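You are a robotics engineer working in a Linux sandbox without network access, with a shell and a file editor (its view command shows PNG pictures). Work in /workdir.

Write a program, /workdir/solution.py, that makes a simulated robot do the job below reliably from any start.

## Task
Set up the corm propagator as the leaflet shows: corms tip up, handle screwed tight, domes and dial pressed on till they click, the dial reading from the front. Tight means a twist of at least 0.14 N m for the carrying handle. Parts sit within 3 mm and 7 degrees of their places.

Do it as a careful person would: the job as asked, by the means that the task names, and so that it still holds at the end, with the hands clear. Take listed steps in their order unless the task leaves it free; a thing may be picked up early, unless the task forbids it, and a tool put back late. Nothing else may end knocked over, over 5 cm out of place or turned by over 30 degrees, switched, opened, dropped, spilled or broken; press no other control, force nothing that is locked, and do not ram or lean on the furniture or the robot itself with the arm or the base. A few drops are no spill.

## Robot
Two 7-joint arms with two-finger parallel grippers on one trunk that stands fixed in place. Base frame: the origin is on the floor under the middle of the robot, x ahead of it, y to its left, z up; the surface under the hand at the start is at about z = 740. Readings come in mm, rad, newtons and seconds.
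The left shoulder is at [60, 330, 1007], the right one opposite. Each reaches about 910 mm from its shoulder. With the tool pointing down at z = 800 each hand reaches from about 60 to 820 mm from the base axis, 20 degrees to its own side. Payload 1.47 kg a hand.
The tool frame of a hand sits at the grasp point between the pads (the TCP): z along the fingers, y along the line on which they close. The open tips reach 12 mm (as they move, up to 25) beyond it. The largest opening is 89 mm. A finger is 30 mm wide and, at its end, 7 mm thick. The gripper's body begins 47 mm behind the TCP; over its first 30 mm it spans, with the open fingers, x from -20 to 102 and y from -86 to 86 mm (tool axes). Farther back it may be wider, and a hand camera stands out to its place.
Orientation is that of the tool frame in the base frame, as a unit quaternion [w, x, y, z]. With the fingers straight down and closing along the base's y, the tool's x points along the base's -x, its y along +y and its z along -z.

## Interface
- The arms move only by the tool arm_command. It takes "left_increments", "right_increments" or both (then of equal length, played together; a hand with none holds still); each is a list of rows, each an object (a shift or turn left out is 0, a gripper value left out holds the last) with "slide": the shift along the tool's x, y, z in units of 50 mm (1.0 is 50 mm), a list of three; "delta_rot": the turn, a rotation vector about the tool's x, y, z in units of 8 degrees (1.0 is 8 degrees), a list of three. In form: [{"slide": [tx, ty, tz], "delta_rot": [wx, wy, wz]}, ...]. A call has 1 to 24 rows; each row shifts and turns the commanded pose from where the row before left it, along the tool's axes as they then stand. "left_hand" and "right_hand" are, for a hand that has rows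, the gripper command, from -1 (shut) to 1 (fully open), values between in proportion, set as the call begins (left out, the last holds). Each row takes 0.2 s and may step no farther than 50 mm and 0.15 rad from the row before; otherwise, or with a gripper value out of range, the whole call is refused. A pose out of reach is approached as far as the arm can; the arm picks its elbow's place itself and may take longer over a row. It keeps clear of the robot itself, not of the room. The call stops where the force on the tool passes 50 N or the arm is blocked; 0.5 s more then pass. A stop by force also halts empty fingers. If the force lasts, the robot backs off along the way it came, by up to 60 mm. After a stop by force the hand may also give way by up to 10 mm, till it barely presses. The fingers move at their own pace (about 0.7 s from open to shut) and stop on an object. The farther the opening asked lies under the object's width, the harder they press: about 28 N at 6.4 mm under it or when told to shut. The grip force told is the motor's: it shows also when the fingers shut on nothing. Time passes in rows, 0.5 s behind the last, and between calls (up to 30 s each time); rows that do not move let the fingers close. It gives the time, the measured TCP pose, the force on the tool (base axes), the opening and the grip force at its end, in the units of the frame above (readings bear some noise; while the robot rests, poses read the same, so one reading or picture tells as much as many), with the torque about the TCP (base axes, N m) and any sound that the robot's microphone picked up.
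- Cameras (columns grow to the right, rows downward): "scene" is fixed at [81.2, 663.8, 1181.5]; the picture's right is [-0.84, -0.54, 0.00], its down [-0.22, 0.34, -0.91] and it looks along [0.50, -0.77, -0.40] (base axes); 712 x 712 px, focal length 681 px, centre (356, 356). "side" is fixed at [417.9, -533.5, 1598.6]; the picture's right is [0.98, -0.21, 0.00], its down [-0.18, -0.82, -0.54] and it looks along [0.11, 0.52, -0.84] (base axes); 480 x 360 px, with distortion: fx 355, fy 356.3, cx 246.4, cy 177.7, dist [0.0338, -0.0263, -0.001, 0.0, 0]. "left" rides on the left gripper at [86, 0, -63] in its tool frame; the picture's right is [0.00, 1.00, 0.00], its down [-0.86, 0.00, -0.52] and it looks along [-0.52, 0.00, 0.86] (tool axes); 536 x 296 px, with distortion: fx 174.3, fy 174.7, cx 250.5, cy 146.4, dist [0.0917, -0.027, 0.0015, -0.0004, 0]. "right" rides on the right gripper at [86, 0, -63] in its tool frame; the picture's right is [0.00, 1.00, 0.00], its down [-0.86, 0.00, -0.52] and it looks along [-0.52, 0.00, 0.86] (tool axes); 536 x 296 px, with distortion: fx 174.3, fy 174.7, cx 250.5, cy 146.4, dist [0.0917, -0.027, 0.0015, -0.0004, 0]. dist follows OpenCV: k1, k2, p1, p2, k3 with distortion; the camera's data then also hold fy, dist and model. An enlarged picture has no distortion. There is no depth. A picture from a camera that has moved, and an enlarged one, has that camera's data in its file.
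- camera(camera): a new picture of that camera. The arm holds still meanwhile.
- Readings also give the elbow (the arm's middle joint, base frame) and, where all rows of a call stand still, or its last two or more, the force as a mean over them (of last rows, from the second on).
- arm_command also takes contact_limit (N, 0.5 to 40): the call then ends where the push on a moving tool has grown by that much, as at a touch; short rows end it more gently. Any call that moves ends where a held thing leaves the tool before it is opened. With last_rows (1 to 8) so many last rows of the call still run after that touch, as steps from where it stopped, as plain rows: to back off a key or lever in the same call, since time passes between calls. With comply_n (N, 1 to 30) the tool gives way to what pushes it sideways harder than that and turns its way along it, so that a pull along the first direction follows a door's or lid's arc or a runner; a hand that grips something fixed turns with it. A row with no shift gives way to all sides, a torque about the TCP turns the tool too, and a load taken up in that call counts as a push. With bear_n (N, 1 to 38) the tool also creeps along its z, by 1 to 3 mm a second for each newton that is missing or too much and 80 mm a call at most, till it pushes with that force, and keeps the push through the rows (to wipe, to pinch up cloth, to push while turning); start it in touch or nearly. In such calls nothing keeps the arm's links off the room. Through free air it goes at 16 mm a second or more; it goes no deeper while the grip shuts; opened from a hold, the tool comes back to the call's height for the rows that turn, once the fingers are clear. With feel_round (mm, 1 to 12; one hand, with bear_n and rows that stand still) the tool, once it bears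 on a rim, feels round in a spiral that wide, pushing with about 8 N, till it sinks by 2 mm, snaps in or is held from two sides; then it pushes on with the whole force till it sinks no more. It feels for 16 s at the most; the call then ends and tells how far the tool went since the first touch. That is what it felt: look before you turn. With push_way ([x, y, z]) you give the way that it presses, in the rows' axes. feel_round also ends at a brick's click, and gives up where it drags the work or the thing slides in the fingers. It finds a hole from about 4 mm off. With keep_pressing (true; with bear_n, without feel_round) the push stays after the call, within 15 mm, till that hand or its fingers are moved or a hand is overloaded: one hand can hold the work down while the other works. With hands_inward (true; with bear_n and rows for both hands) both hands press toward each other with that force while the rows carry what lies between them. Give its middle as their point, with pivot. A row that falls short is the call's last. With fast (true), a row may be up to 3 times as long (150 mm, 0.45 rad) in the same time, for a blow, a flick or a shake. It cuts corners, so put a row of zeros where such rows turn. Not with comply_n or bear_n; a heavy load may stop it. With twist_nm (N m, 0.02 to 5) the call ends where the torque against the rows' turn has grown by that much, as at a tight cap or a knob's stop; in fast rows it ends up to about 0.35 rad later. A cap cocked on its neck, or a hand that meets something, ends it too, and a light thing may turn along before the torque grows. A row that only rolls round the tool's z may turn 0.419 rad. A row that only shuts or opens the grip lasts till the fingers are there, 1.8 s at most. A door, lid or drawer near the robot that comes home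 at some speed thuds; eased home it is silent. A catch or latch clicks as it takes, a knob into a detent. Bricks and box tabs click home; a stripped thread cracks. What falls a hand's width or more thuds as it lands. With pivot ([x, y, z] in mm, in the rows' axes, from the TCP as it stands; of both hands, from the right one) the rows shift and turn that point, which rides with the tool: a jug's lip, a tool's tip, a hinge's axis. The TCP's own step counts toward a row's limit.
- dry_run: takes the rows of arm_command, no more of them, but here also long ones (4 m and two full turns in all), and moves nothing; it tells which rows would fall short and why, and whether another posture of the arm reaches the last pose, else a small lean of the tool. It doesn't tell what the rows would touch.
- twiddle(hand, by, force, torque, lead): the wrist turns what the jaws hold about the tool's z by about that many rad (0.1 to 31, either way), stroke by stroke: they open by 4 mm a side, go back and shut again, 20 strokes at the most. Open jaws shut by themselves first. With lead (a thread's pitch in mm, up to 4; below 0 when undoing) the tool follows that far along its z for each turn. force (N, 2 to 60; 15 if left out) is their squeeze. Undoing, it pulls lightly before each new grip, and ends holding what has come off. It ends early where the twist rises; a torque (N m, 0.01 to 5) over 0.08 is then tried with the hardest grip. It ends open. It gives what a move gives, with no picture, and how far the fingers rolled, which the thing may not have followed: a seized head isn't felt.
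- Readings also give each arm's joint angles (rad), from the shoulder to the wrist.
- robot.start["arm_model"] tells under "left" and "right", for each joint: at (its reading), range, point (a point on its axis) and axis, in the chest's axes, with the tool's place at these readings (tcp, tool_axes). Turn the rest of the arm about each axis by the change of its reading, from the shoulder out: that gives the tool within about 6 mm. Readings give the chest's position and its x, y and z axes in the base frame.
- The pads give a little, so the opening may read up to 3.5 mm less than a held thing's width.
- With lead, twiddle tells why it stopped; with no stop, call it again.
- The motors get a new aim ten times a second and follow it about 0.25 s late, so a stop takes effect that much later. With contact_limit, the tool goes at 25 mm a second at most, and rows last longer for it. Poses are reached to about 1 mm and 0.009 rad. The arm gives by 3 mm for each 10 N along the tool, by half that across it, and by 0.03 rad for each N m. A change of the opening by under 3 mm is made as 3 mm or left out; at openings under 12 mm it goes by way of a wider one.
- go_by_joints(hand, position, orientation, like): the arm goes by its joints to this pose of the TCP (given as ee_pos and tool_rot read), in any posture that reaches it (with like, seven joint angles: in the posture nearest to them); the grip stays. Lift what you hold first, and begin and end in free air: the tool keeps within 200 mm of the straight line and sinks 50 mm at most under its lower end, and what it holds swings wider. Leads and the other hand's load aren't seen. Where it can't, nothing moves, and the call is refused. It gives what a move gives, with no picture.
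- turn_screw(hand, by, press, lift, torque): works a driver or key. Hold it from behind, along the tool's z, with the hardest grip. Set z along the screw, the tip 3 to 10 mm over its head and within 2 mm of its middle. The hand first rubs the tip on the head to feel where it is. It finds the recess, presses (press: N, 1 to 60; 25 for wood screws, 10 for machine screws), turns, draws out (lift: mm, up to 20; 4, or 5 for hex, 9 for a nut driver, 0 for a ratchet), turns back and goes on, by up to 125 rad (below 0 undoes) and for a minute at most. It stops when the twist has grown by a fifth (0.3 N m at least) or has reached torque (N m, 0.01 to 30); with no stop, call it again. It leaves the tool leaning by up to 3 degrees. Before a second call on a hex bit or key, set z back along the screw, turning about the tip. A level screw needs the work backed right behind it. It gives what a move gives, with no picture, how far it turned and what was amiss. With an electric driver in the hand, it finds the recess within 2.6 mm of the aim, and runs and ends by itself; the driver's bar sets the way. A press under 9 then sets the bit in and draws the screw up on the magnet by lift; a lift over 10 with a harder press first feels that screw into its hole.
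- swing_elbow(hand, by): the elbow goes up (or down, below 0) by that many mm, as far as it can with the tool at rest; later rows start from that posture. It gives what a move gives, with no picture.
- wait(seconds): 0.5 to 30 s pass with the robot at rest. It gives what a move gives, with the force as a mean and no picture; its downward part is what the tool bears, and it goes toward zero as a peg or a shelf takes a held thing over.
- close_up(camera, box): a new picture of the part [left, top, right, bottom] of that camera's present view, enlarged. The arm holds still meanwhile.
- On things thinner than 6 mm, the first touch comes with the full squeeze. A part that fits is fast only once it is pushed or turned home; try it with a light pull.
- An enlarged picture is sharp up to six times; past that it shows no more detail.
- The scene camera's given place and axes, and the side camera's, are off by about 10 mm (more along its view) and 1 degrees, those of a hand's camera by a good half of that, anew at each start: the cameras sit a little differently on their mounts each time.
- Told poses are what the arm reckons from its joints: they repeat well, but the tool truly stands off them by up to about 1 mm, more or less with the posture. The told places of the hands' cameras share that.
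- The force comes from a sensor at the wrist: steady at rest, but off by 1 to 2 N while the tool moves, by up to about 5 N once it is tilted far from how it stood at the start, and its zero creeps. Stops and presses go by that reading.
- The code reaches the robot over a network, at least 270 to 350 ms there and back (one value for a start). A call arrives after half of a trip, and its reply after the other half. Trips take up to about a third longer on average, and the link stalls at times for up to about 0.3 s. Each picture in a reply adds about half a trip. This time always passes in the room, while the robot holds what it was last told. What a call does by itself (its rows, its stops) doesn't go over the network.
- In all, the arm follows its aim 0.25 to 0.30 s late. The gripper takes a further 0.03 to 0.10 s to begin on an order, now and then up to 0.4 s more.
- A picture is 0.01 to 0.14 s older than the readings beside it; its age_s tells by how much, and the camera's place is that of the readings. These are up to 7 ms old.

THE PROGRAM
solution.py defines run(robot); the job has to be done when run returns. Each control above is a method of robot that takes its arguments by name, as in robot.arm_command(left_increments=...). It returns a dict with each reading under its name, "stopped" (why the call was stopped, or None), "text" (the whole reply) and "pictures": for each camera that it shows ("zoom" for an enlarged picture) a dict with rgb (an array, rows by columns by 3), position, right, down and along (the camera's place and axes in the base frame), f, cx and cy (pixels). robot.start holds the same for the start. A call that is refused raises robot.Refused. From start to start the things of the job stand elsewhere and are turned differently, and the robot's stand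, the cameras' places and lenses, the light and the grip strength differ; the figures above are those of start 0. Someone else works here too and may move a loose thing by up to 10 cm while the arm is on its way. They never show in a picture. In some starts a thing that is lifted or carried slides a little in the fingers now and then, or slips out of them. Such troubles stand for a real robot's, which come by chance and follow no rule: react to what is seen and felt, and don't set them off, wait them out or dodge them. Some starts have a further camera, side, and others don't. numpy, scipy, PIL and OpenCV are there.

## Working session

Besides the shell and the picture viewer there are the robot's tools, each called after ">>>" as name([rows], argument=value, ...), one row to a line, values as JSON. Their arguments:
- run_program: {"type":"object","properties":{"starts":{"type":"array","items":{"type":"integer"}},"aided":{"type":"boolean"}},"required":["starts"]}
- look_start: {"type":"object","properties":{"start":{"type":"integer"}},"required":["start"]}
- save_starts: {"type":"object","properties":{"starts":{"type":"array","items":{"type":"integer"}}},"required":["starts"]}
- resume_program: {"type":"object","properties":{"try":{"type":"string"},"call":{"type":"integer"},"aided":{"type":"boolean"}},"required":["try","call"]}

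Start 0 reads:
time_s: 0.0
left_ee_pos: [433.7, 162.1, 1065.3]
left_tool_rot: [0.0, -0.001, 1.0, 0.0]
left_ft_force: [0.0, 0.0, 0.0]
left_torque: [0.0, 0.0, 0.0]
left_finger_gap: 88.8
left_gripper_force: 0.0
left_joint angles: [0.695, -0.244, -0.239, 2.007, -0.058, 1.372, -2.667]
left_elbow: [50.9, 353.0, 1304.1]
right_ee_pos: [361.0, -151.4, 1088.3]
right_tool_rot: [0.001, -0.001, 1.0, 0.002]
right_ft_force: [0.0, 0.0, 0.0]
right_torque: [0.0, 0.0, 0.0]
right_finger_gap: 88.8
right_gripper_force: 0.0
right_joint angles: [1.021, -0.475, -0.37, 2.11, -0.166, 1.475, -2.438]
right_elbow: [28.9, -417.0, 1290.0]
chest position: [-0.1, -0.0, 1006.9]
chest axes: [[1.0, 0.0004, 0.0], [-0.0004, 1.0, 0.0], [0.0, 0.0, 1.0]]
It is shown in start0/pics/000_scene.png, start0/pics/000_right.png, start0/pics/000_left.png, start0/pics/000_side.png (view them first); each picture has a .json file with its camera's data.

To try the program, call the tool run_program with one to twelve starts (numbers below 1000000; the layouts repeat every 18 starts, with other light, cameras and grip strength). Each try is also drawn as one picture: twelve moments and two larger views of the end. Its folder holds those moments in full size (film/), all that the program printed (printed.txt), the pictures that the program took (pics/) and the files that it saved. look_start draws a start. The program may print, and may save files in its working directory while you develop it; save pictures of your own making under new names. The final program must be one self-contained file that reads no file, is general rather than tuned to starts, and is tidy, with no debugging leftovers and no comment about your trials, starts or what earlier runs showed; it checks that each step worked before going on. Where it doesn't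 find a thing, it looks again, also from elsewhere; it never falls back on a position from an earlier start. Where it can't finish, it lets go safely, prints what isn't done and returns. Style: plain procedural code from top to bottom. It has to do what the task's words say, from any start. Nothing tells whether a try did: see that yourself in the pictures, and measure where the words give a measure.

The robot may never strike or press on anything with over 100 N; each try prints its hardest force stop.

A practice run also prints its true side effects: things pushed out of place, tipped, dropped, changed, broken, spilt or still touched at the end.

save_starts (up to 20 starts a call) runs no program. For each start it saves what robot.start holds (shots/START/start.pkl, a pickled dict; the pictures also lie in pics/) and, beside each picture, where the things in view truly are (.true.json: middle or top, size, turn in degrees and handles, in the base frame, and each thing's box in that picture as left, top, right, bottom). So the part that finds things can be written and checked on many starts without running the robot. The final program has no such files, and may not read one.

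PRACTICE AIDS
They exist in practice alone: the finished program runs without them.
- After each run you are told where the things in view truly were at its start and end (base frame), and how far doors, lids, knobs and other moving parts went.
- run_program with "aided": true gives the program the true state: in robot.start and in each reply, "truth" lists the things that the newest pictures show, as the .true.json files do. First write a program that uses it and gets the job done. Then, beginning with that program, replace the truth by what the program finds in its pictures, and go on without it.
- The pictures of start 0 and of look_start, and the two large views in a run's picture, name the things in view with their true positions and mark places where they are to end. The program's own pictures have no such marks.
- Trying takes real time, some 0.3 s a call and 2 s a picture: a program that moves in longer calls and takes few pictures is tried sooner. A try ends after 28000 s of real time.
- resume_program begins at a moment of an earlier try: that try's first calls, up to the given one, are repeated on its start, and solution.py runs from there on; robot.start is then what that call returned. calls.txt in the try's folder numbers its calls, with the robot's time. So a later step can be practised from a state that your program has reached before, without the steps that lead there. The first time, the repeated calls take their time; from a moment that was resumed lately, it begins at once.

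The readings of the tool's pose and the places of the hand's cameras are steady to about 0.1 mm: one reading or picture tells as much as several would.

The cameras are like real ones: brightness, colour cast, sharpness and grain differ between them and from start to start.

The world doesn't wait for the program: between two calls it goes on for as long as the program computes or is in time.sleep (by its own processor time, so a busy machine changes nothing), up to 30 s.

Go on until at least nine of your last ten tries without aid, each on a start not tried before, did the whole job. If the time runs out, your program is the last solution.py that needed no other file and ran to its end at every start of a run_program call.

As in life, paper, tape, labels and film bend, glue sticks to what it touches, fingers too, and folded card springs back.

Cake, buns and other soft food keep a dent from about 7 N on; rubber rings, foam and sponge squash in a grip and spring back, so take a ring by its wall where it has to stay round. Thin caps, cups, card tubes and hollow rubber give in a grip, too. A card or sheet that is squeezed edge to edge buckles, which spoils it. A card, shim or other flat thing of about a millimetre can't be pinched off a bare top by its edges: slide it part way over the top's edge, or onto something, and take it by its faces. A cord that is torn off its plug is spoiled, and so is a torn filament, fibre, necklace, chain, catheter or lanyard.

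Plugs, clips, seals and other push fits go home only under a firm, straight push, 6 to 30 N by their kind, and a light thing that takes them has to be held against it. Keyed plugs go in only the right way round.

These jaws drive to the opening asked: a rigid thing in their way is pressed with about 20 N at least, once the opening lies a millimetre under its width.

```bash
cd /workdir; ls -laR . | head -50; nproc; free -g; python3 -V
```

```text
.:
total 16
drwxr-xr-x  4 agent agent 4096 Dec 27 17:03 .
drwxr-xr-x 22 root  root  4096 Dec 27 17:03 ..
drwxr-xr-x  2 agent agent 4096 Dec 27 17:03 pics
drwxr-xr-x  3 agent agent 4096 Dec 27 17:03 start0

./pics:
total 8
drwxr-xr-x 2 agent agent 4096 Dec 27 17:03 .
drwxr-xr-x 4 agent agent 4096 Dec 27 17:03 ..

./start0:
total 12
drwxr-xr-x 3 agent agent 4096 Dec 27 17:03 .
drwxr-xr-x 4 agent agent 4096 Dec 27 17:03 ..
drwxr-xr-x 2 agent agent 4096 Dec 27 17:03 pics

./start0/pics:
total 1456
drwxr-xr-x 2 agent agent   4096 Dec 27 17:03 .
drwxr-xr-x 3 agent agent   4096 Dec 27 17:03 ..
-rw-r--r-- 1 agent agent    270 Jan  1  1970 000_left.json
-rw-r--r-- 1 agent agent 236854 Jan  1  1970 000_left.png
-rw-r--r-- 1 agent agent    269 Jan  1  1970 000_right.json
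-rw-r--r-- 1 agent agent 222408 Jan  1  1970 000_right.png
-rw-r--r-- 1 agent agent    196 Jan  1  1970 000_scene.json
-rw-r--r-- 1 agent agent 722107 Jan  1  1970 000_scene.png
-rw-r--r-- 1 agent agent    270 Jan  1  1970 000_side.json
-rw-r--r-- 1 agent agent 275415 Jan  1  1970 000_side.png
2
               total        used        free      shared  buff/cache   available
Mem:               3           0           3           0           0           3
Swap:              0           0           0
Python 3.13.15
```

View /workdir/start0/pics/000_scene.png

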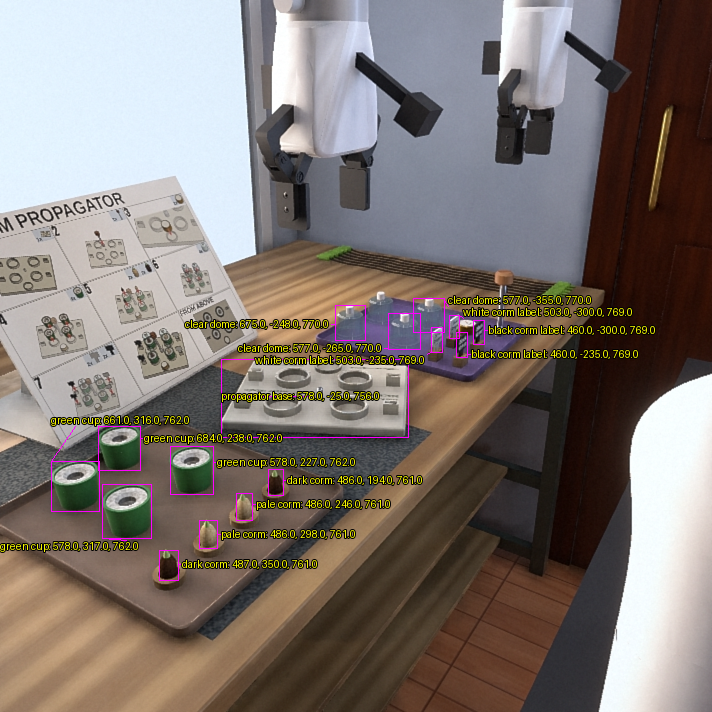

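View /workdir/start0/pics/000_right.png

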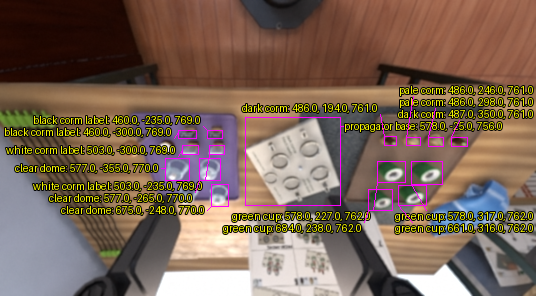

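View /workdir/start0/pics/000_left.png

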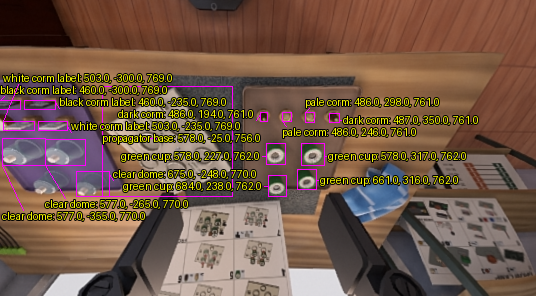

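View /workdir/start0/pics/000_side.png

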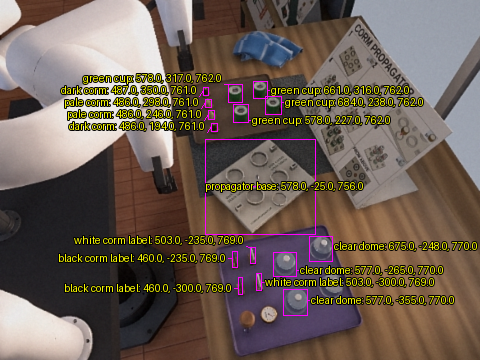

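>>> save_starts(starts=[0,1,2,3,4,5,6,7,8,9,10,11,12,13,14,15,16,17])

```text
shots/0: start.pkl, pics/000_scene.true.json, pics/000_right.true.json, pics/000_left.true.json, pics/000_side.true.json
shots/1: start.pkl, pics/000_scene.true.json, pics/000_right.true.json, pics/000_left.true.json, pics/000_side.true.json
shots/2: start.pkl, pics/000_scene.true.json, pics/000_right.true.json, pics/000_left.true.json, pics/000_side.true.json
shots/3: start.pkl, pics/000_scene.true.json, pics/000_right.true.json, pics/000_left.true.json, pics/000_side.true.json
shots/4: start.pkl, pics/000_scene.true.json, pics/000_right.true.json, pics/000_left.true.json, pics/000_side.true.json
shots/5: start.pkl, pics/000_scene.true.json, pics/000_right.true.json, pics/000_left.true.json, pics/000_side.true.json
shots/6: start.pkl, pics/000_scene.true.json, pics/000_right.true.json, pics/000_left.true.json, pics/000_side.true.json
shots/7: start.pkl, pics/000_scene.true.json, pics/000_right.true.json, pics/000_left.true.json, pics/000_side.true.json
shots/8: start.pkl, pics/000_scene.true.json, pics/000_right.true.json, pics/000_left.true.json, pics/000_side.true.json
shots/9: start.pkl, pics/000_scene.true.json, pics/000_right.true.json, pics/000_left.true.json, pics/000_side.true.json
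shots/10: start.pkl, pics/000_scene.true.json, pics/000_right.true.json, pics/000_left.true.json, pics/000_side.true.json
shots/11: start.pkl, pics/000_scene.true.json, pics/000_right.true.json, pics/000_left.true.json, pics/000_side.true.json
shots/12: start.pkl, pics/000_scene.true.json, pics/000_right.true.json, pics/000_left.true.json, pics/000_side.true.json
shots/13: start.pkl, pics/000_scene.true.json, pics/000_right.true.json, pics/000_left.true.json, pics/000_side.true.json
shots/14: start.pkl, pics/000_scene.true.json, pics/000_right.true.json, pics/000_left.true.json, pics/000_side.true.json
shots/15: start.pkl, pics/000_scene.true.json, pics/000_right.true.json, pics/000_left.true.json, pics/000_side.true.json
shots/16: start.pkl, pics/000_scene.true.json, pics/000_right.true.json, pics/000_left.true.json, pics/000_side.true.json
shots/17: start.pkl, pics/000_scene.true.json, pics/000_right.true.json, pics/000_left.true.json, pics/000_side.true.json
```

```bash
cd /workdir; for f in start0/pics/*.json; do echo $f; cat $f; echo; done; pip list 2>/dev/null
```

```text
start0/pics/000_left.json
{"position": [347.8, 162.4, 1129.6], "right": [-0.0012, 1.0, 0.0008], "down": [0.8552, 0.0005, 0.5184], "along": [0.5184, 0.0014, -0.8552], "f": 174.3, "cx": 250.5, "cy": 146.4, "fy": 174.7, "dist": [0.0917, -0.027, 0.0015, -0.0004, 0], "model": "radial", "age_s": 0.05}
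start0/pics/000_right.json
{"position": [274.3, -150.5, 1151.1], "right": [-0.0007, 1.0, 0.0046], "down": [0.8541, -0.0019, 0.52], "along": [0.52, 0.0043, -0.8541], "f": 174.3, "cx": 250.5, "cy": 146.4, "fy": 174.7, "dist": [0.0917, -0.027, 0.0015, -0.0004, 0], "model": "radial", "age_s": 0.036}
start0/pics/000_scene.json
{"position": [81.2, 663.8, 1181.5], "right": [-0.8407, -0.5416, 0.0], "down": [-0.2192, 0.3403, -0.9144], "along": [0.4952, -0.7687, -0.4048], "f": 681.0, "cx": 356.0, "cy": 356.0, "age_s": 0.046}
start0/pics/000_side.json
{"position": [417.9, -533.5, 1598.6], "right": [0.9769, -0.2138, 0.0], "down": [-0.1805, -0.8247, -0.536], "along": [0.1146, 0.5236, -0.8442], "f": 355.0, "cx": 246.4, "cy": 177.7, "fy": 356.3, "dist": [0.0338, -0.0263, -0.001, 0.0, 0], "model": "radial", "age_s": 0.02}
```

```bash
cd /workdir; ls -R shots/0; for f in shots/0/pics/*.true.json; do echo $f; cat $f; echo; done; python3 -c "
import pickle
d=pickle.load(open('shots/0/start.pkl','rb'))
for k,v in d.items():
    if k=='pictures':
        for c,p in v.items(): print(c,{a:(b if a!='rgb' else b.shape) for a,b in p.items()})
    else: print(k,':',v)
"; python3 -c "
import numpy, scipy, cv2, PIL; print(numpy.__version__, scipy.__version__, cv2.__version__, PIL.__version__)"; python3 -c "import matplotlib"; python3 -c "import sklearn";python3 -c "import torch"; which gcc g++
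```

```text
shots/0:
pics
start.pkl

shots/0/pics:
000_left.json
000_left.png
000_left.true.json
000_right.json
000_right.png
000_right.true.json
000_scene.json
000_scene.png
000_scene.true.json
000_side.json
000_side.png
000_side.true.json
shots/0/pics/000_left.true.json
{"time_s": 0.0, "things": [{"name": "propagator base", "centre": [578.0, -25.0, 756.0], "size": [240.0, 195.0, 32.0], "yaw": 28.0, "tilt": 0, "foot_top_z": [740.0, 772.0], "box": [102, 86, 232, 196]}, {"name": "green cup", "centre": [578.0, 317.0, 762.0], "size": [47.0, 47.0, 36.0], "yaw": -90.0, "tilt": 0, "foot_top_z": [744.0, 780.0], "box": [301, 143, 324, 165]}, {"name": "dark corm", "centre": [487.0, 350.0, 761.0], "size": [16.0, 16.0, 34.0], "yaw": -90.0, "tilt": 0, "foot_top_z": [744.0, 778.0], "box": [329, 113, 339, 122]}, {"name": "black corm label", "centre": [460.0, -235.0, 769.0], "size": [32.0, 3.0, 50.0], "yaw": -90.0, "tilt": 0, "foot_top_z": [744.0, 794.0], "box": [24, 100, 55, 109]}, {"name": "green cup", "centre": [578.0, 227.0, 762.0], "size": [47.0, 47.0, 36.0], "yaw": -90.0, "tilt": 0, "foot_top_z": [744.0, 780.0], "box": [266, 143, 285, 164]}, {"name": "pale corm", "centre": [486.0, 298.0, 761.0], "size": [16.0, 16.0, 34.0], "yaw": -90.0, "tilt": 0, "foot_top_z": [744.0, 778.0], "box": [305, 112, 314, 122]}, {"name": "white corm label", "centre": [503.0, -235.0, 769.0], "size": [32.0, 3.0, 50.0], "yaw": -90.0, "tilt": 0, "foot_top_z": [744.0, 794.0], "box": [38, 121, 67, 130]}, {"name": "green cup", "centre": [661.0, 316.0, 762.0], "size": [47.0, 47.0, 36.0], "yaw": -90.0, "tilt": 0, "foot_top_z": [744.0, 780.0], "box": [297, 169, 316, 189]}, {"name": "dark corm", "centre": [486.0, 194.0, 761.0], "size": [16.0, 16.0, 34.0], "yaw": -90.0, "tilt": 0, "foot_top_z": [744.0, 778.0], "box":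 [260, 112, 267, 121]}, {"name": "black corm label", "centre": [460.0, -300.0, 769.0], "size": [32.0, 3.0, 50.0], "yaw": -90.0, "tilt": 0, "foot_top_z": [744.0, 794.0], "box": [-12, 100, 20, 109]}, {"name": "green cup", "centre": [684.0, 238.0, 762.0], "size": [47.0, 47.0, 36.0], "yaw": -108.0, "tilt": 0, "foot_top_z": [744.0, 780.0], "box": [268, 175, 286, 196]}, {"name": "pale corm", "centre": [486.0, 246.0, 761.0], "size": [16.0, 16.0, 34.0], "yaw": -90.0, "tilt": 0, "foot_top_z": [744.0, 778.0], "box": [282, 112, 291, 121]}, {"name": "white corm label", "centre": [503.0, -300.0, 769.0], "size": [32.0, 3.0, 50.0], "yaw": -90.0, "tilt": 0, "foot_top_z": [744.0, 794.0], "box": [3, 121, 34, 130]}, {"name": "clear dome", "centre": [577.0, -265.0, 770.0], "size": [54.0, 54.0, 52.0], "yaw": -90.0, "tilt": 0, "foot_top_z": [744.0, 796.0], "box": [45, 139, 85, 165]}, {"name": "clear dome", "centre": [577.0, -355.0, 770.0], "size": [54.0, 54.0, 52.0], "yaw": -90.0, "tilt": 0, "foot_top_z": [744.0, 796.0], "box": [2, 138, 45, 165]}, {"name": "clear dome", "centre": [675.0, -248.0, 770.0], "size": [54.0, 54.0, 52.0], "yaw": -169.0, "tilt": 0, "foot_top_z": [744.0, 796.0], "box": [76, 171, 109, 196]}]}
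shots/0/pics/000_right.true.json
{"time_s": 0.0, "things": [{"name": "propagator base", "centre": [578.0, -25.0, 756.0], "size": [240.0, 195.0, 32.0], "yaw": 28.0, "tilt": 0, "foot_top_z": [740.0, 772.0], "box": [245, 117, 340, 205]}, {"name": "green cup", "centre": [578.0, 317.0, 762.0], "size": [47.0, 47.0, 36.0], "yaw": -90.0, "tilt": 0, "foot_top_z": [744.0, 780.0], "box": [411, 161, 442, 184]}, {"name": "dark corm", "centre": [487.0, 350.0, 761.0], "size": [16.0, 16.0, 34.0], "yaw": -90.0, "tilt": 0, "foot_top_z": [744.0, 778.0], "box": [451, 137, 467, 146]}, {"name": "black corm label", "centre": [460.0, -235.0, 769.0], "size": [32.0, 3.0, 50.0], "yaw": -90.0, "tilt": 0, "foot_top_z": [744.0, 794.0], "box": [207, 130, 222, 138]}, {"name": "green cup", "centre": [578.0, 227.0, 762.0], "size": [47.0, 47.0, 36.0], "yaw": -90.0, "tilt": 0, "foot_top_z": [744.0, 780.0], "box": [377, 161, 405, 182]}, {"name": "pale corm", "centre": [486.0, 298.0, 761.0], "size": [16.0, 16.0, 34.0], "yaw": -90.0, "tilt": 0, "foot_top_z": [744.0, 778.0], "box": [428, 137, 443, 146]}, {"name": "white corm label", "centre": [503.0, -235.0, 769.0], "size": [32.0, 3.0, 50.0], "yaw": -90.0, "tilt": 0, "foot_top_z": [744.0, 794.0], "box": [209, 145, 224, 154]}, {"name": "green cup", "centre": [661.0, 316.0, 762.0], "size": [47.0, 47.0, 36.0], "yaw": -90.0, "tilt": 0, "foot_top_z": [744.0, 780.0], "box": [398, 185, 426, 205]}, {"name": "dark corm", "centre": [486.0, 194.0, 761.0], "size": [16.0, 16.0, 34.0], "yaw": -90.0, "tilt": 0, "foot_top_z": [744.0, 778.0], "box": [384, 136, 396, 145]}, {"name": "black corm label", "centre": [460.0, -300.0, 769.0], "size": [32.0, 3.0, 50.0], "yaw": -90.0, "tilt": 0, "foot_top_z": [744.0, 794.0], "box": [178, 130, 196, 138]}, {"name": "green cup", "centre": [684.0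, 238.0, 762.0], "size": [47.0, 47.0, 36.0], "yaw": -108.0, "tilt": 0, "foot_top_z": [744.0, 780.0], "box": [368, 189, 392, 210]}, {"name": "pale corm", "centre": [486.0, 246.0, 761.0], "size": [16.0, 16.0, 34.0], "yaw": -90.0, "tilt": 0, "foot_top_z": [744.0, 778.0], "box": [406, 137, 420, 145]}, {"name": "white corm label", "centre": [503.0, -300.0, 769.0], "size": [32.0, 3.0, 50.0], "yaw": -90.0, "tilt": 0, "foot_top_z": [744.0, 794.0], "box": [182, 145, 198, 154]}, {"name": "clear dome", "centre": [577.0, -265.0, 770.0], "size": [54.0, 54.0, 52.0], "yaw": -90.0, "tilt": 0, "foot_top_z": [744.0, 796.0], "box": [199, 158, 220, 180]}, {"name": "clear dome", "centre": [577.0, -355.0, 770.0], "size": [54.0, 54.0, 52.0], "yaw": -90.0, "tilt": 0, "foot_top_z": [744.0, 796.0], "box": [165, 158, 189, 180]}, {"name": "clear dome", "centre": [675.0, -248.0, 770.0], "size": [54.0, 54.0, 52.0], "yaw": -169.0, "tilt": 0, "foot_top_z": [744.0, 796.0], "box": [211, 184, 228, 206]}]}
shots/0/pics/000_scene.true.json
{"time_s": 0.0, "things": [{"name": "propagator base", "centre": [578.0, -25.0, 756.0], "size": [240.0, 195.0, 32.0], "yaw": 28.0, "tilt": 0, "foot_top_z": [740.0, 772.0], "box": [221, 359, 408, 437]}, {"name": "green cup", "centre": [578.0, 317.0, 762.0], "size": [47.0, 47.0, 36.0], "yaw": -90.0, "tilt": 0, "foot_top_z": [744.0, 780.0], "box": [102, 484, 151, 538]}, {"name": "dark corm", "centre": [487.0, 350.0, 761.0], "size": [16.0, 16.0, 34.0], "yaw": -90.0, "tilt": 0, "foot_top_z": [744.0, 778.0], "box": [159, 550, 178, 580]}, {"name": "black corm label", "centre": [460.0, -235.0, 769.0], "size": [32.0, 3.0, 50.0], "yaw": -90.0, "tilt": 0, "foot_top_z": [744.0, 794.0], "box": [456, 332, 467, 357]}, {"name": "green cup", "centre": [578.0, 227.0, 762.0], "size": [47.0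, 47.0, 36.0], "yaw": -90.0, "tilt": 0, "foot_top_z": [744.0, 780.0], "box": [170, 446, 213, 494]}, {"name": "pale corm", "centre": [486.0, 298.0, 761.0], "size": [16.0, 16.0, 34.0], "yaw": -90.0, "tilt": 0, "foot_top_z": [744.0, 778.0], "box": [199, 520, 217, 548]}, {"name": "white corm label", "centre": [503.0, -235.0, 769.0], "size": [32.0, 3.0, 50.0], "yaw": -90.0, "tilt": 0, "foot_top_z": [744.0, 794.0], "box": [431, 327, 442, 352]}, {"name": "green cup", "centre": [661.0, 316.0, 762.0], "size": [47.0, 47.0, 36.0], "yaw": -90.0, "tilt": 0, "foot_top_z": [744.0, 780.0], "box": [51, 461, 99, 511]}, {"name": "dark corm", "centre": [486.0, 194.0, 761.0], "size": [16.0, 16.0, 34.0], "yaw": -90.0, "tilt": 0, "foot_top_z": [744.0, 778.0], "box": [268, 469, 283, 495]}, {"name": "black corm label", "centre": [460.0, -300.0, 769.0], "size": [32.0, 3.0, 50.0], "yaw": -90.0, "tilt": 0, "foot_top_z": [744.0, 794.0], "box": [473, 320, 484, 344]}, {"name": "green cup", "centre": [684.0, 238.0, 762.0], "size": [47.0, 47.0, 36.0], "yaw": -108.0, "tilt": 0, "foot_top_z": [744.0, 780.0], "box": [98, 426, 140, 470]}, {"name": "pale corm", "centre": [486.0, 246.0, 761.0], "size": [16.0, 16.0, 34.0], "yaw": -90.0, "tilt": 0, "foot_top_z": [744.0, 778.0], "box": [236, 493, 252, 520]}, {"name": "white corm label", "centre": [503.0, -300.0, 769.0], "size": [32.0, 3.0, 50.0], "yaw": -90.0, "tilt": 0, "foot_top_z": [744.0, 794.0], "box": [449, 315, 459, 338]}, {"name": "clear dome", "centre": [577.0, -265.0, 770.0], "size": [54.0, 54.0, 52.0], "yaw": -90.0, "tilt": 0, "foot_top_z": [744.0, 796.0], "box": [388, 313, 420, 349]}, {"name": "clear dome", "centre": [577.0, -355.0, 770.0], "size": [54.0, 54.0, 52.0], "yaw": -90.0, "tilt": 0, "foot_top_z": [744.0, 796.0], "box": [413, 298, 444, 332]},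 {"name": "clear dome", "centre": [675.0, -248.0, 770.0], "size": [54.0, 54.0, 52.0], "yaw": -169.0, "tilt": 0, "foot_top_z": [744.0, 796.0], "box": [335, 305, 365, 340]}]}
shots/0/pics/000_side.true.json
{"time_s": 0.0, "things": [{"name": "propagator base", "centre": [578.0, -25.0, 756.0], "size": [240.0, 195.0, 32.0], "yaw": 28.0, "tilt": 0, "foot_top_z": [740.0, 772.0], "box": [205, 139, 315, 234]}, {"name": "green cup", "centre": [578.0, 317.0, 762.0], "size": [47.0, 47.0, 36.0], "yaw": -90.0, "tilt": 0, "foot_top_z": [744.0, 780.0], "box": [228, 84, 242, 102]}, {"name": "dark corm", "centre": [487.0, 350.0, 761.0], "size": [16.0, 16.0, 34.0], "yaw": -90.0, "tilt": 0, "foot_top_z": [744.0, 778.0], "box": [203, 87, 208, 95]}, {"name": "black corm label", "centre": [460.0, -235.0, 769.0], "size": [32.0, 3.0, 50.0], "yaw": -90.0, "tilt": 0, "foot_top_z": [744.0, 794.0], "box": [232, 251, 237, 267]}, {"name": "green cup", "centre": [578.0, 227.0, 762.0], "size": [47.0, 47.0, 36.0], "yaw": -90.0, "tilt": 0, "foot_top_z": [744.0, 780.0], "box": [233, 104, 248, 122]}, {"name": "pale corm", "centre": [486.0, 298.0, 761.0], "size": [16.0, 16.0, 34.0], "yaw": -90.0, "tilt": 0, "foot_top_z": [744.0, 778.0], "box": [205, 99, 211, 107]}, {"name": "white corm label", "centre": [503.0, -235.0, 769.0], "size": [32.0, 3.0, 50.0], "yaw": -90.0, "tilt": 0, "foot_top_z": [744.0, 794.0], "box": [250, 247, 255, 263]}, {"name": "green cup", "centre": [661.0, 316.0, 762.0], "size": [47.0, 47.0, 36.0], "yaw": -90.0, "tilt": 0, "foot_top_z": [744.0, 780.0], "box": [253, 81, 267, 98]}, {"name": "dark corm", "centre": [486.0, 194.0, 761.0], "size": [16.0, 16.0, 34.0], "yaw": -90.0, "tilt": 0, "foot_top_z": [744.0, 778.0], "box": [211, 123, 217, 131]}, {"name": "black corm label", "centre": [460.0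, -300.0, 769.0], "size": [32.0, 3.0, 50.0], "yaw": -90.0, "tilt": 0, "foot_top_z": [744.0, 794.0], "box": [238, 277, 242, 294]}, {"name": "green cup", "centre": [684.0, 238.0, 762.0], "size": [47.0, 47.0, 36.0], "yaw": -108.0, "tilt": 0, "foot_top_z": [744.0, 780.0], "box": [265, 96, 281, 114]}, {"name": "pale corm", "centre": [486.0, 246.0, 761.0], "size": [16.0, 16.0, 34.0], "yaw": -90.0, "tilt": 0, "foot_top_z": [744.0, 778.0], "box": [208, 110, 214, 119]}, {"name": "white corm label", "centre": [503.0, -300.0, 769.0], "size": [32.0, 3.0, 50.0], "yaw": -90.0, "tilt": 0, "foot_top_z": [744.0, 794.0], "box": [256, 273, 261, 290]}, {"name": "clear dome", "centre": [577.0, -265.0, 770.0], "size": [54.0, 54.0, 52.0], "yaw": -90.0, "tilt": 0, "foot_top_z": [744.0, 796.0], "box": [273, 252, 296, 276]}, {"name": "clear dome", "centre": [577.0, -355.0, 770.0], "size": [54.0, 54.0, 52.0], "yaw": -90.0, "tilt": 0, "foot_top_z": [744.0, 796.0], "box": [283, 289, 307, 315]}, {"name": "clear dome", "centre": [675.0, -248.0, 770.0], "size": [54.0, 54.0, 52.0], "yaw": -169.0, "tilt": 0, "foot_top_z": [744.0, 796.0], "box": [309, 236, 332, 261]}]}
stopped : None
text : time_s: 0.0
left_ee_pos: [433.7, 162.1, 1065.3]
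left_tool_rot: [0.0, -0.001, 1.0, 0.0]
left_ft_force: [0.0, 0.0, 0.0]
left_torque: [0.0, 0.0, 0.0]
left_finger_gap: 88.8
left_gripper_force: 0.0
left_joint angles: [0.695, -0.244, -0.239, 2.007, -0.058, 1.372, -2.667]
left_elbow: [50.9, 353.0, 1304.1]
right_ee_pos: [361.0, -151.4, 1088.3]
right_tool_rot: [0.001, -0.001, 1.0, 0.002]
right_ft_force: [0.0, 0.0, 0.0]
right_torque: [0.0, 0.0, 0.0]
right_finger_gap: 88.8
right_gripper_force: 0.0
right_joint angles: [1.021, -0.475, -0.37, 2.11, -0.166, 1.475, -2.438]
right_elbow: [28.9, -417.0, 1290.0]
chest position: [-0.1, -0.0, 1006.9]
chest axes: [[1.0, 0.0004, 0.0], [-0.0004, 1.0, 0.0], [0.0, 0.0, 1.0]]
time_s : 0.0
left_ee_pos : [433.7, 162.1, 1065.3]
left_tool_rot : [0.0, -0.001, 1.0, 0.0]
left_ft_force : [0.0, 0.0, 0.0]
left_torque : [0.0, 0.0, 0.0]
left_finger_gap : 88.8
left_gripper_force : 0.0
left_joint angles : [0.695, -0.244, -0.239, 2.007, -0.058, 1.372, -2.667]
left_elbow : [50.9, 353.0, 1304.1]
right_ee_pos : [361.0, -151.4, 1088.3]
right_tool_rot : [0.001, -0.001, 1.0, 0.002]
right_ft_force : [0.0, 0.0, 0.0]
right_torque : [0.0, 0.0, 0.0]
right_finger_gap : 88.8
right_gripper_force : 0.0
right_joint angles : [1.021, -0.475, -0.37, 2.11, -0.166, 1.475, -2.438]
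right_elbow : [28.9, -417.0, 1290.0]
chest position : [-0.1, -0.0, 1006.9]
chest axes : [[1.0, 0.0004, 0.0], [-0.0004, 1.0, 0.0], [0.0, 0.0, 1.0]]
scene {'position': array([  81.2,  663.8, 1181.5]), 'right': array([-0.8407, -0.5416,  0.    ]), 'down': array([-0.2192,  0.3403, -0.9144]), 'along': array([ 0.4952, -0.7687, -0.4048]), 'f': 681.0, 'cx': 356.0, 'cy': 356.0, 'age_s': 0.046, 'rgb': (712, 712, 3)}
right {'position': array([ 274.3, -150.5, 1151.1]), 'right': array([-7.0e-04,  1.0e+00,  4.6e-03]), 'down': array([ 0.8541, -0.0019,  0.52  ]), 'along': array([ 0.52  ,  0.0043, -0.8541]), 'f': 174.3, 'cx': 250.5, 'cy': 146.4, 'fy': 174.7, 'dist': array([ 0.0917, -0.027 ,  0.0015, -0.0004,  0.    ]), 'model': 'radial', 'age_s': 0.036, 'rgb': (296, 536, 3)}
left {'position': array([ 347.8,  162.4, 1129.6]), 'right': array([-1.2e-03,  1.0e+00,  8.0e-04]), 'down': array([8.552e-01, 5.000e-04, 5.184e-01]), 'along': array([ 0.5184,  0.0014, -0.8552]), 'f': 174.3, 'cx': 250.5, 'cy': 146.4, 'fy': 174.7, 'dist': array([ 0.0917, -0.027 ,  0.0015, -0.0004,  0.    ]), 'model': 'radial', 'age_s': 0.05, 'rgb': (296, 536, 3)}
side {'position': array([ 417.9, -533.5, 1598.6]), 'right': array([ 0.9769, -0.2138,  0.    ]), 'down': array([-0.1805, -0.8247, -0.536 ]), 'along': array([ 0.1146,  0.5236, -0.8442]), 'f': 355.0, 'cx': 246.4, 'cy': 177.7, 'fy': 356.3, 'dist': array([ 0.0338, -0.0263, -0.001 ,  0.    ,  0.    ]), 'model': 'radial', 'age_s': 0.02, 'rgb': (360, 480, 3)}
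arm_model : {'left': {'at': [0.69412, -0.24382, -0.23841, 2.00678, -0.05812, 1.372, -2.66634], 'range': [[-3.05433, 3.05433], [-2.02458, 2.05949], [-3.05433, 3.05433], [-0.05236, 3.15905], [-3.05433, 3.05433], [-1.65806, 3.10669], [-3.05433, 3.05433]], 'point': [[60.0, 330.0, 0.0], [60.0, 330.0, 0.0], [5.6, 375.2, 284.3], [51.6, 353.1, 296.7], [366.0, 196.9, 305.0], [366.0, 196.9, 305.0], [433.7, 162.1, 208.0]], 'axis': [[0.0, 0.0, -1.0], [0.6397, 0.7686, 0.0], [0.1855, -0.1544, -0.9704], [0.4455, 0.8935, -0.057], [-0.8723, 0.4475, 0.1972], [0.4565, 0.8897, 0.0], [-0.0003, 0.0002, 1.0]], 'slides': [False, False, False, False, False, False, False], 'tcp': [433.7, 162.1, 58.2], 'tool_axes': [[-1.0, -0.0012, -0.0003], [-0.0012, 1.0, -0.0002], [0.0003, -0.0002, -1.0]]}, 'right': {'at': [1.02154, -0.47508, -0.37053, 2.11045, -0.16546, 1.47568, -2.43822], 'range': [[-3.05433, 3.05433], [-2.02458, 2.05949], [-3.05433, 3.05433], [-0.05236, 3.15905], [-3.05433, 3.05433], [-1.65806, 3.10669], [-3.05433, 3.05433]], 'point': [[60.0, -330.0, 0.0], [60.0, -330.0, 0.0], [-10.0, -444.3, 260.6], [29.0, -417.1, 282.9], [302.6, -201.6, 327.8], [302.6, -201.6, 327.8], [360.7, -152.1, 231.1]], 'axis': [[0.0, 0.0, 1.0], [-0.8529, 0.5221, 0.0], [-0.2388, -0.3901, 0.8893], [-0.6268, 0.7613, 0.1657], [0.759, 0.6447, -0.0912], [-0.6473, 0.7622, 0.0016], [0.0019, 0.0037, -1.0]], 'slides': [False, False, False, False, False, False, False], 'tcp': [361.0, -151.5, 81.3], 'tool_axes': [[-1.0, -0.0007, -0.0019], [-0.0007, 1.0, 0.0037], [0.0019, 0.0037, -1.0]]}}
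2.3.5 1.16.1 4.12.0 12.3.0Traceback (most recent call last):
  File "<string>", line 1, in <module>
    import matplotlib
ModuleNotFoundError: No module named 'matplotlib'
Traceback (most recent call last):
  File "<string>", line 1, in <module>
    import sklearn
ModuleNotFoundError: No module named 'sklearn'
Traceback (most recent call last):
  File "<string>", line 1, in <module>
    import torch
ModuleNotFoundError: No module named 'torch'
which: no gcc in (/usr/local/sbin:/usr/local/bin:/usr/sbin:/usr/bin:/sbin:/bin)
which: no g++ in (/usr/local/sbin:/usr/local/bin:/usr/sbin:/usr/bin:/sbin:/bin)
```

```bash
cd /workdir; cat > mont.py <<'E'
import sys, numpy as np, cv2
def mont(files,out,cols,scale=1.0):
    ims=[cv2.imread(f) for f in files]
    ims=[cv2.resize(i,None,fx=scale,fy=scale,interpolation=cv2.INTER_AREA if scale<1 else cv2.INTER_CUBIC) for i in ims]
    h=max(i.shape[0] for i in ims); w=max(i.shape[1] for i in ims)
    rows=(len(ims)+cols-1)//cols
    M=np.zeros((rows*h,cols*w,3),np.uint8)
    for k,i in enumerate(ims):
        r,c=divmod(k,cols); M[r*h:r*h+i.shape[0],c*w:c*w+i.shape[1]]=i
    cv2.imwrite(out,M)
if __name__=='__main__':
    mont(sys.argv[4:],sys.argv[1],int(sys.argv[2]),float(sys.argv[3]))
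E
mkdir -p v; python3 mont.py v/a.png 3 0.75 shots/{0,1,2,3,4,5,6,7,8}/pics/000_scene.png; python3 mont.py v/b.png 3 0.75 shots/{9,10,11,12,13,14,15,16,17}/pics/000_scene.png
python3 - <<'E'
import json,glob,pickle
for s in range(18):
    T={}
    for f in glob.glob(f'shots/{s}/pics/*.true.json'):
        for t in json.load(open(f))['things']:
            T[(t['name'],tuple(t['centre']))]=t
    d=pickle.load(open(f'shots/{s}/start.pkl','rb'))
    print(s, d['left_ee_pos'],d['right_ee_pos'],d['pictures']['scene']['position'], d['chest position'])
    for k in sorted(T): print('   ',k,T[k]['size'],T[k]['yaw']) if s<3 or 'base' in k[0] else None
E
```

```text
0 [433.7, 162.1, 1065.3] [361.0, -151.4, 1088.3] [  81.2  663.8 1181.5] [-0.1, -0.0, 1006.9]
    ('black corm label', (460.0, -300.0, 769.0)) [32.0, 3.0, 50.0] -90.0
    ('black corm label', (460.0, -235.0, 769.0)) [32.0, 3.0, 50.0] -90.0
    ('clear dome', (577.0, -355.0, 770.0)) [54.0, 54.0, 52.0] -90.0
    ('clear dome', (577.0, -265.0, 770.0)) [54.0, 54.0, 52.0] -90.0
    ('clear dome', (675.0, -248.0, 770.0)) [54.0, 54.0, 52.0] -169.0
    ('dark corm', (486.0, 194.0, 761.0)) [16.0, 16.0, 34.0] -90.0
    ('dark corm', (487.0, 350.0, 761.0)) [16.0, 16.0, 34.0] -90.0
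    ('green cup', (578.0, 227.0, 762.0)) [47.0, 47.0, 36.0] -90.0
    ('green cup', (578.0, 317.0, 762.0)) [47.0, 47.0, 36.0] -90.0
    ('green cup', (661.0, 316.0, 762.0)) [47.0, 47.0, 36.0] -90.0
    ('green cup', (684.0, 238.0, 762.0)) [47.0, 47.0, 36.0] -108.0
    ('pale corm', (486.0, 246.0, 761.0)) [16.0, 16.0, 34.0] -90.0
    ('pale corm', (486.0, 298.0, 761.0)) [16.0, 16.0, 34.0] -90.0
    ('propagator base', (578.0, -25.0, 756.0)) [240.0, 195.0, 32.0] 28.0
    ('white corm label', (503.0, -300.0, 769.0)) [32.0, 3.0, 50.0] -90.0
    ('white corm label', (503.0, -235.0, 769.0)) [32.0, 3.0, 50.0] -90.0
1 [528.4, 230.1, 1002.1] [384.0, -75.7, 1064.0] [ -35.3  731.1 1162.5] [-0.2, 0.1, 1007.1]
    ('black corm label', (410.0, -200.0, 769.0)) [32.0, 3.0, 50.0] -90.0
    ('black corm label', (410.0, -135.0, 769.0)) [32.0, 3.0, 50.0] -90.0
    ('clear dome', (523.0, -181.0, 770.0)) [54.0, 54.0, 52.0] -69.0
    ('clear dome', (527.0, -255.0, 770.0)) [54.0, 54.0, 52.0] -90.0
    ('clear dome', (605.0, -156.0, 770.0)) [54.0, 54.0, 52.0] -15.0
    ('dark corm', (435.0, 292.0, 761.0)) [16.0, 16.0, 34.0] -90.0
    ('dark corm', (435.0, 448.0, 761.0)) [16.0, 16.0, 34.0] -90.0
    ('green cup', (527.0, 325.0, 762.0)) [47.0, 47.0, 36.0] -90.0
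    ('green cup', (527.0, 415.0, 762.0)) [47.0, 47.0, 36.0] -90.0
    ('green cup', (610.0, 415.0, 762.0)) [47.0, 47.0, 36.0] -90.0
    ('green cup', (620.0, 346.0, 762.0)) [47.0, 47.0, 36.0] 5.0
    ('pale corm', (435.0, 344.0, 761.0)) [16.0, 16.0, 34.0] -90.0
    ('pale corm', (435.0, 396.0, 761.0)) [16.0, 16.0, 34.0] -90.0
    ('propagator base', (544.0, 86.0, 756.0)) [240.0, 195.0, 32.0] 82.0
    ('white corm label', (453.0, -200.0, 769.0)) [32.0, 3.0, 50.0] -90.0
    ('white corm label', (453.0, -135.0, 769.0)) [32.0, 3.0, 50.0] -90.0
2 [458.6, 194.5, 991.0] [424.5, -184.2, 1019.0] [-177.5 1355.4 1545. ] [0.1, -0.0, 1007.0]
    ('black corm label', (460.0, -250.0, 769.0)) [32.0, 3.0, 50.0] -90.0
    ('black corm label', (460.0, -185.0, 769.0)) [32.0, 3.0, 50.0] -90.0
    ('clear dome', (577.0, -305.0, 770.0)) [54.0, 54.0, 52.0] -90.0
    ('clear dome', (577.0, -215.0, 770.0)) [54.0, 54.0, 52.0] -90.0
    ('clear dome', (660.0, -215.0, 770.0)) [54.0, 54.0, 52.0] -90.0
    ('dark corm', (463.0, 251.0, 761.0)) [16.0, 16.0, 34.0] -93.0
    ('dark corm', (471.0, 407.0, 761.0)) [16.0, 16.0, 34.0] -93.0
    ('green cup', (561.0, 369.0, 762.0)) [47.0, 47.0, 36.0] -93.0
    ('green cup', (574.0, 245.0, 762.0)) [47.0, 47.0, 36.0] 79.0
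    ('green cup', (644.0, 365.0, 762.0)) [47.0, 47.0, 36.0] -93.0
    ('green cup', (648.0, 224.0, 762.0)) [47.0, 47.0, 36.0] 101.0
    ('pale corm', (466.0, 303.0, 761.0)) [16.0, 16.0, 34.0] -93.0
    ('pale corm', (468.0, 355.0, 761.0)) [16.0, 16.0, 34.0] -93.0
    ('propagator base', (602.0, 18.0, 756.0)) [240.0, 195.0, 32.0] -92.0
    ('white corm label', (503.0, -250.0, 769.0)) [32.0, 3.0, 50.0] -90.0
    ('white corm label', (503.0, -185.0, 769.0)) [32.0, 3.0, 50.0] -90.0
3 [372.6, 120.9, 1079.4] [304.7, -647.2, 1057.3] [  24.1  596.3 1271.8] [0.1, 0.1, 1006.9]
    ('propagator base', (627.0, -72.0, 756.0)) [240.0, 195.0, 32.0] 98.0
4 [434.1, 160.4, 1070.3] [463.6, -261.4, 999.1] [  14.3 -614.3 1100.9] [0.1, 0.0, 1006.8]
    ('propagator base', (740.0, -29.0, 756.0)) [240.0, 195.0, 32.0] -90.0
5 [462.3, 267.7, 1024.4] [442.1, -136.1, 986.4] [-136.5 1033.3 1199.6] [0.0, -0.2, 1007.1]
    ('propagator base', (676.0, 135.0, 756.0)) [240.0, 195.0, 32.0] -84.0
6 [426.9, 179.6, 1018.3] [485.3, -304.7, 1031.3] [ 129.5  734.1 1114.8] [0.1, 0.0, 1007.1]
    ('propagator base', (586.0, -14.0, 756.0)) [240.0, 195.0, 32.0] -75.0
7 [449.3, 224.9, 1023.8] [477.8, -128.2, 997.3] [  92.6  780.6 1247.8] [-0.1, 0.1, 1007.0]
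    ('propagator base', (555.0, 87.0, 756.0)) [240.0, 195.0, 32.0] -93.0
8 [486.2, 223.1, 1004.9] [442.5, -136.6, 1026.4] [ 198.8  817.6 1243.2] [0.0, 0.1, 1007.0]
    ('propagator base', (575.0, 95.0, 756.0)) [240.0, 195.0, 32.0] -87.0
9 [419.6, 195.0, 1019.9] [434.2, -160.9, 1014.3] [ 113.3  771.1 1087.7] [0.1, 0.0, 1007.2]
    ('propagator base', (607.0, 27.0, 756.0)) [240.0, 195.0, 32.0] -76.0
10 [460.6, 198.4, 1081.2] [440.5, -141.5, 1037.1] [ 272.6 1139.8 1256.9] [-0.1, -0.2, 1007.0]
    ('propagator base', (630.0, 9.0, 756.0)) [240.0, 195.0, 32.0] 87.0
11 [437.0, 151.7, 1006.2] [415.6, -203.6, 1015.3] [ 384.7  826.4 1154. ] [-0.1, 0.0, 1007.0]
    ('propagator base', (722.0, 34.0, 756.0)) [240.0, 195.0, 32.0] -83.0
12 [462.6, 242.0, 1026.8] [374.3, -578.3, 1082.0] [ 596.3  886.6 1276.2] [-0.1, -0.2, 1007.0]
    ('propagator base', (656.0, 66.0, 756.0)) [240.0, 195.0, 32.0] -93.0
13 [487.6, 250.8, 998.9] [290.1, -512.5, 987.5] [ 531.4  928.7 1181.8] [-0.0, -0.1, 1007.0]
    ('propagator base', (640.0, 84.0, 756.0)) [240.0, 195.0, 32.0] -98.0
14 [478.4, 127.4, 1052.6] [461.0, -231.2, 1001.6] [ 293.2  789.6 1096.9] [-0.1, 0.1, 1006.9]
    ('propagator base', (619.0, -29.0, 756.0)) [240.0, 195.0, 32.0] 79.0
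15 [465.9, 198.6, 991.1] [421.7, -189.9, 1060.6] [ 221.2 1077.4 1236.4] [-0.2, 0.0, 1007.1]
    ('propagator base', (646.0, -34.0, 756.0)) [240.0, 195.0, 32.0] -93.0
16 [378.3, 101.2, 1072.7] [418.3, -198.3, 1050.1] [ 322.4  804.2 1055.3] [0.2, 0.1, 1007.2]
    ('propagator base', (612.0, -25.0, 756.0)) [240.0, 195.0, 32.0] -88.0
17 [427.6, 176.5, 1062.8] [474.3, -128.9, 1020.7] [-164.8 1011.4 1267.5] [0.0, -0.0, 1007.0]
    ('propagator base', (578.0, 69.0, 756.0)) [240.0, 195.0, 32.0] -177.0
```

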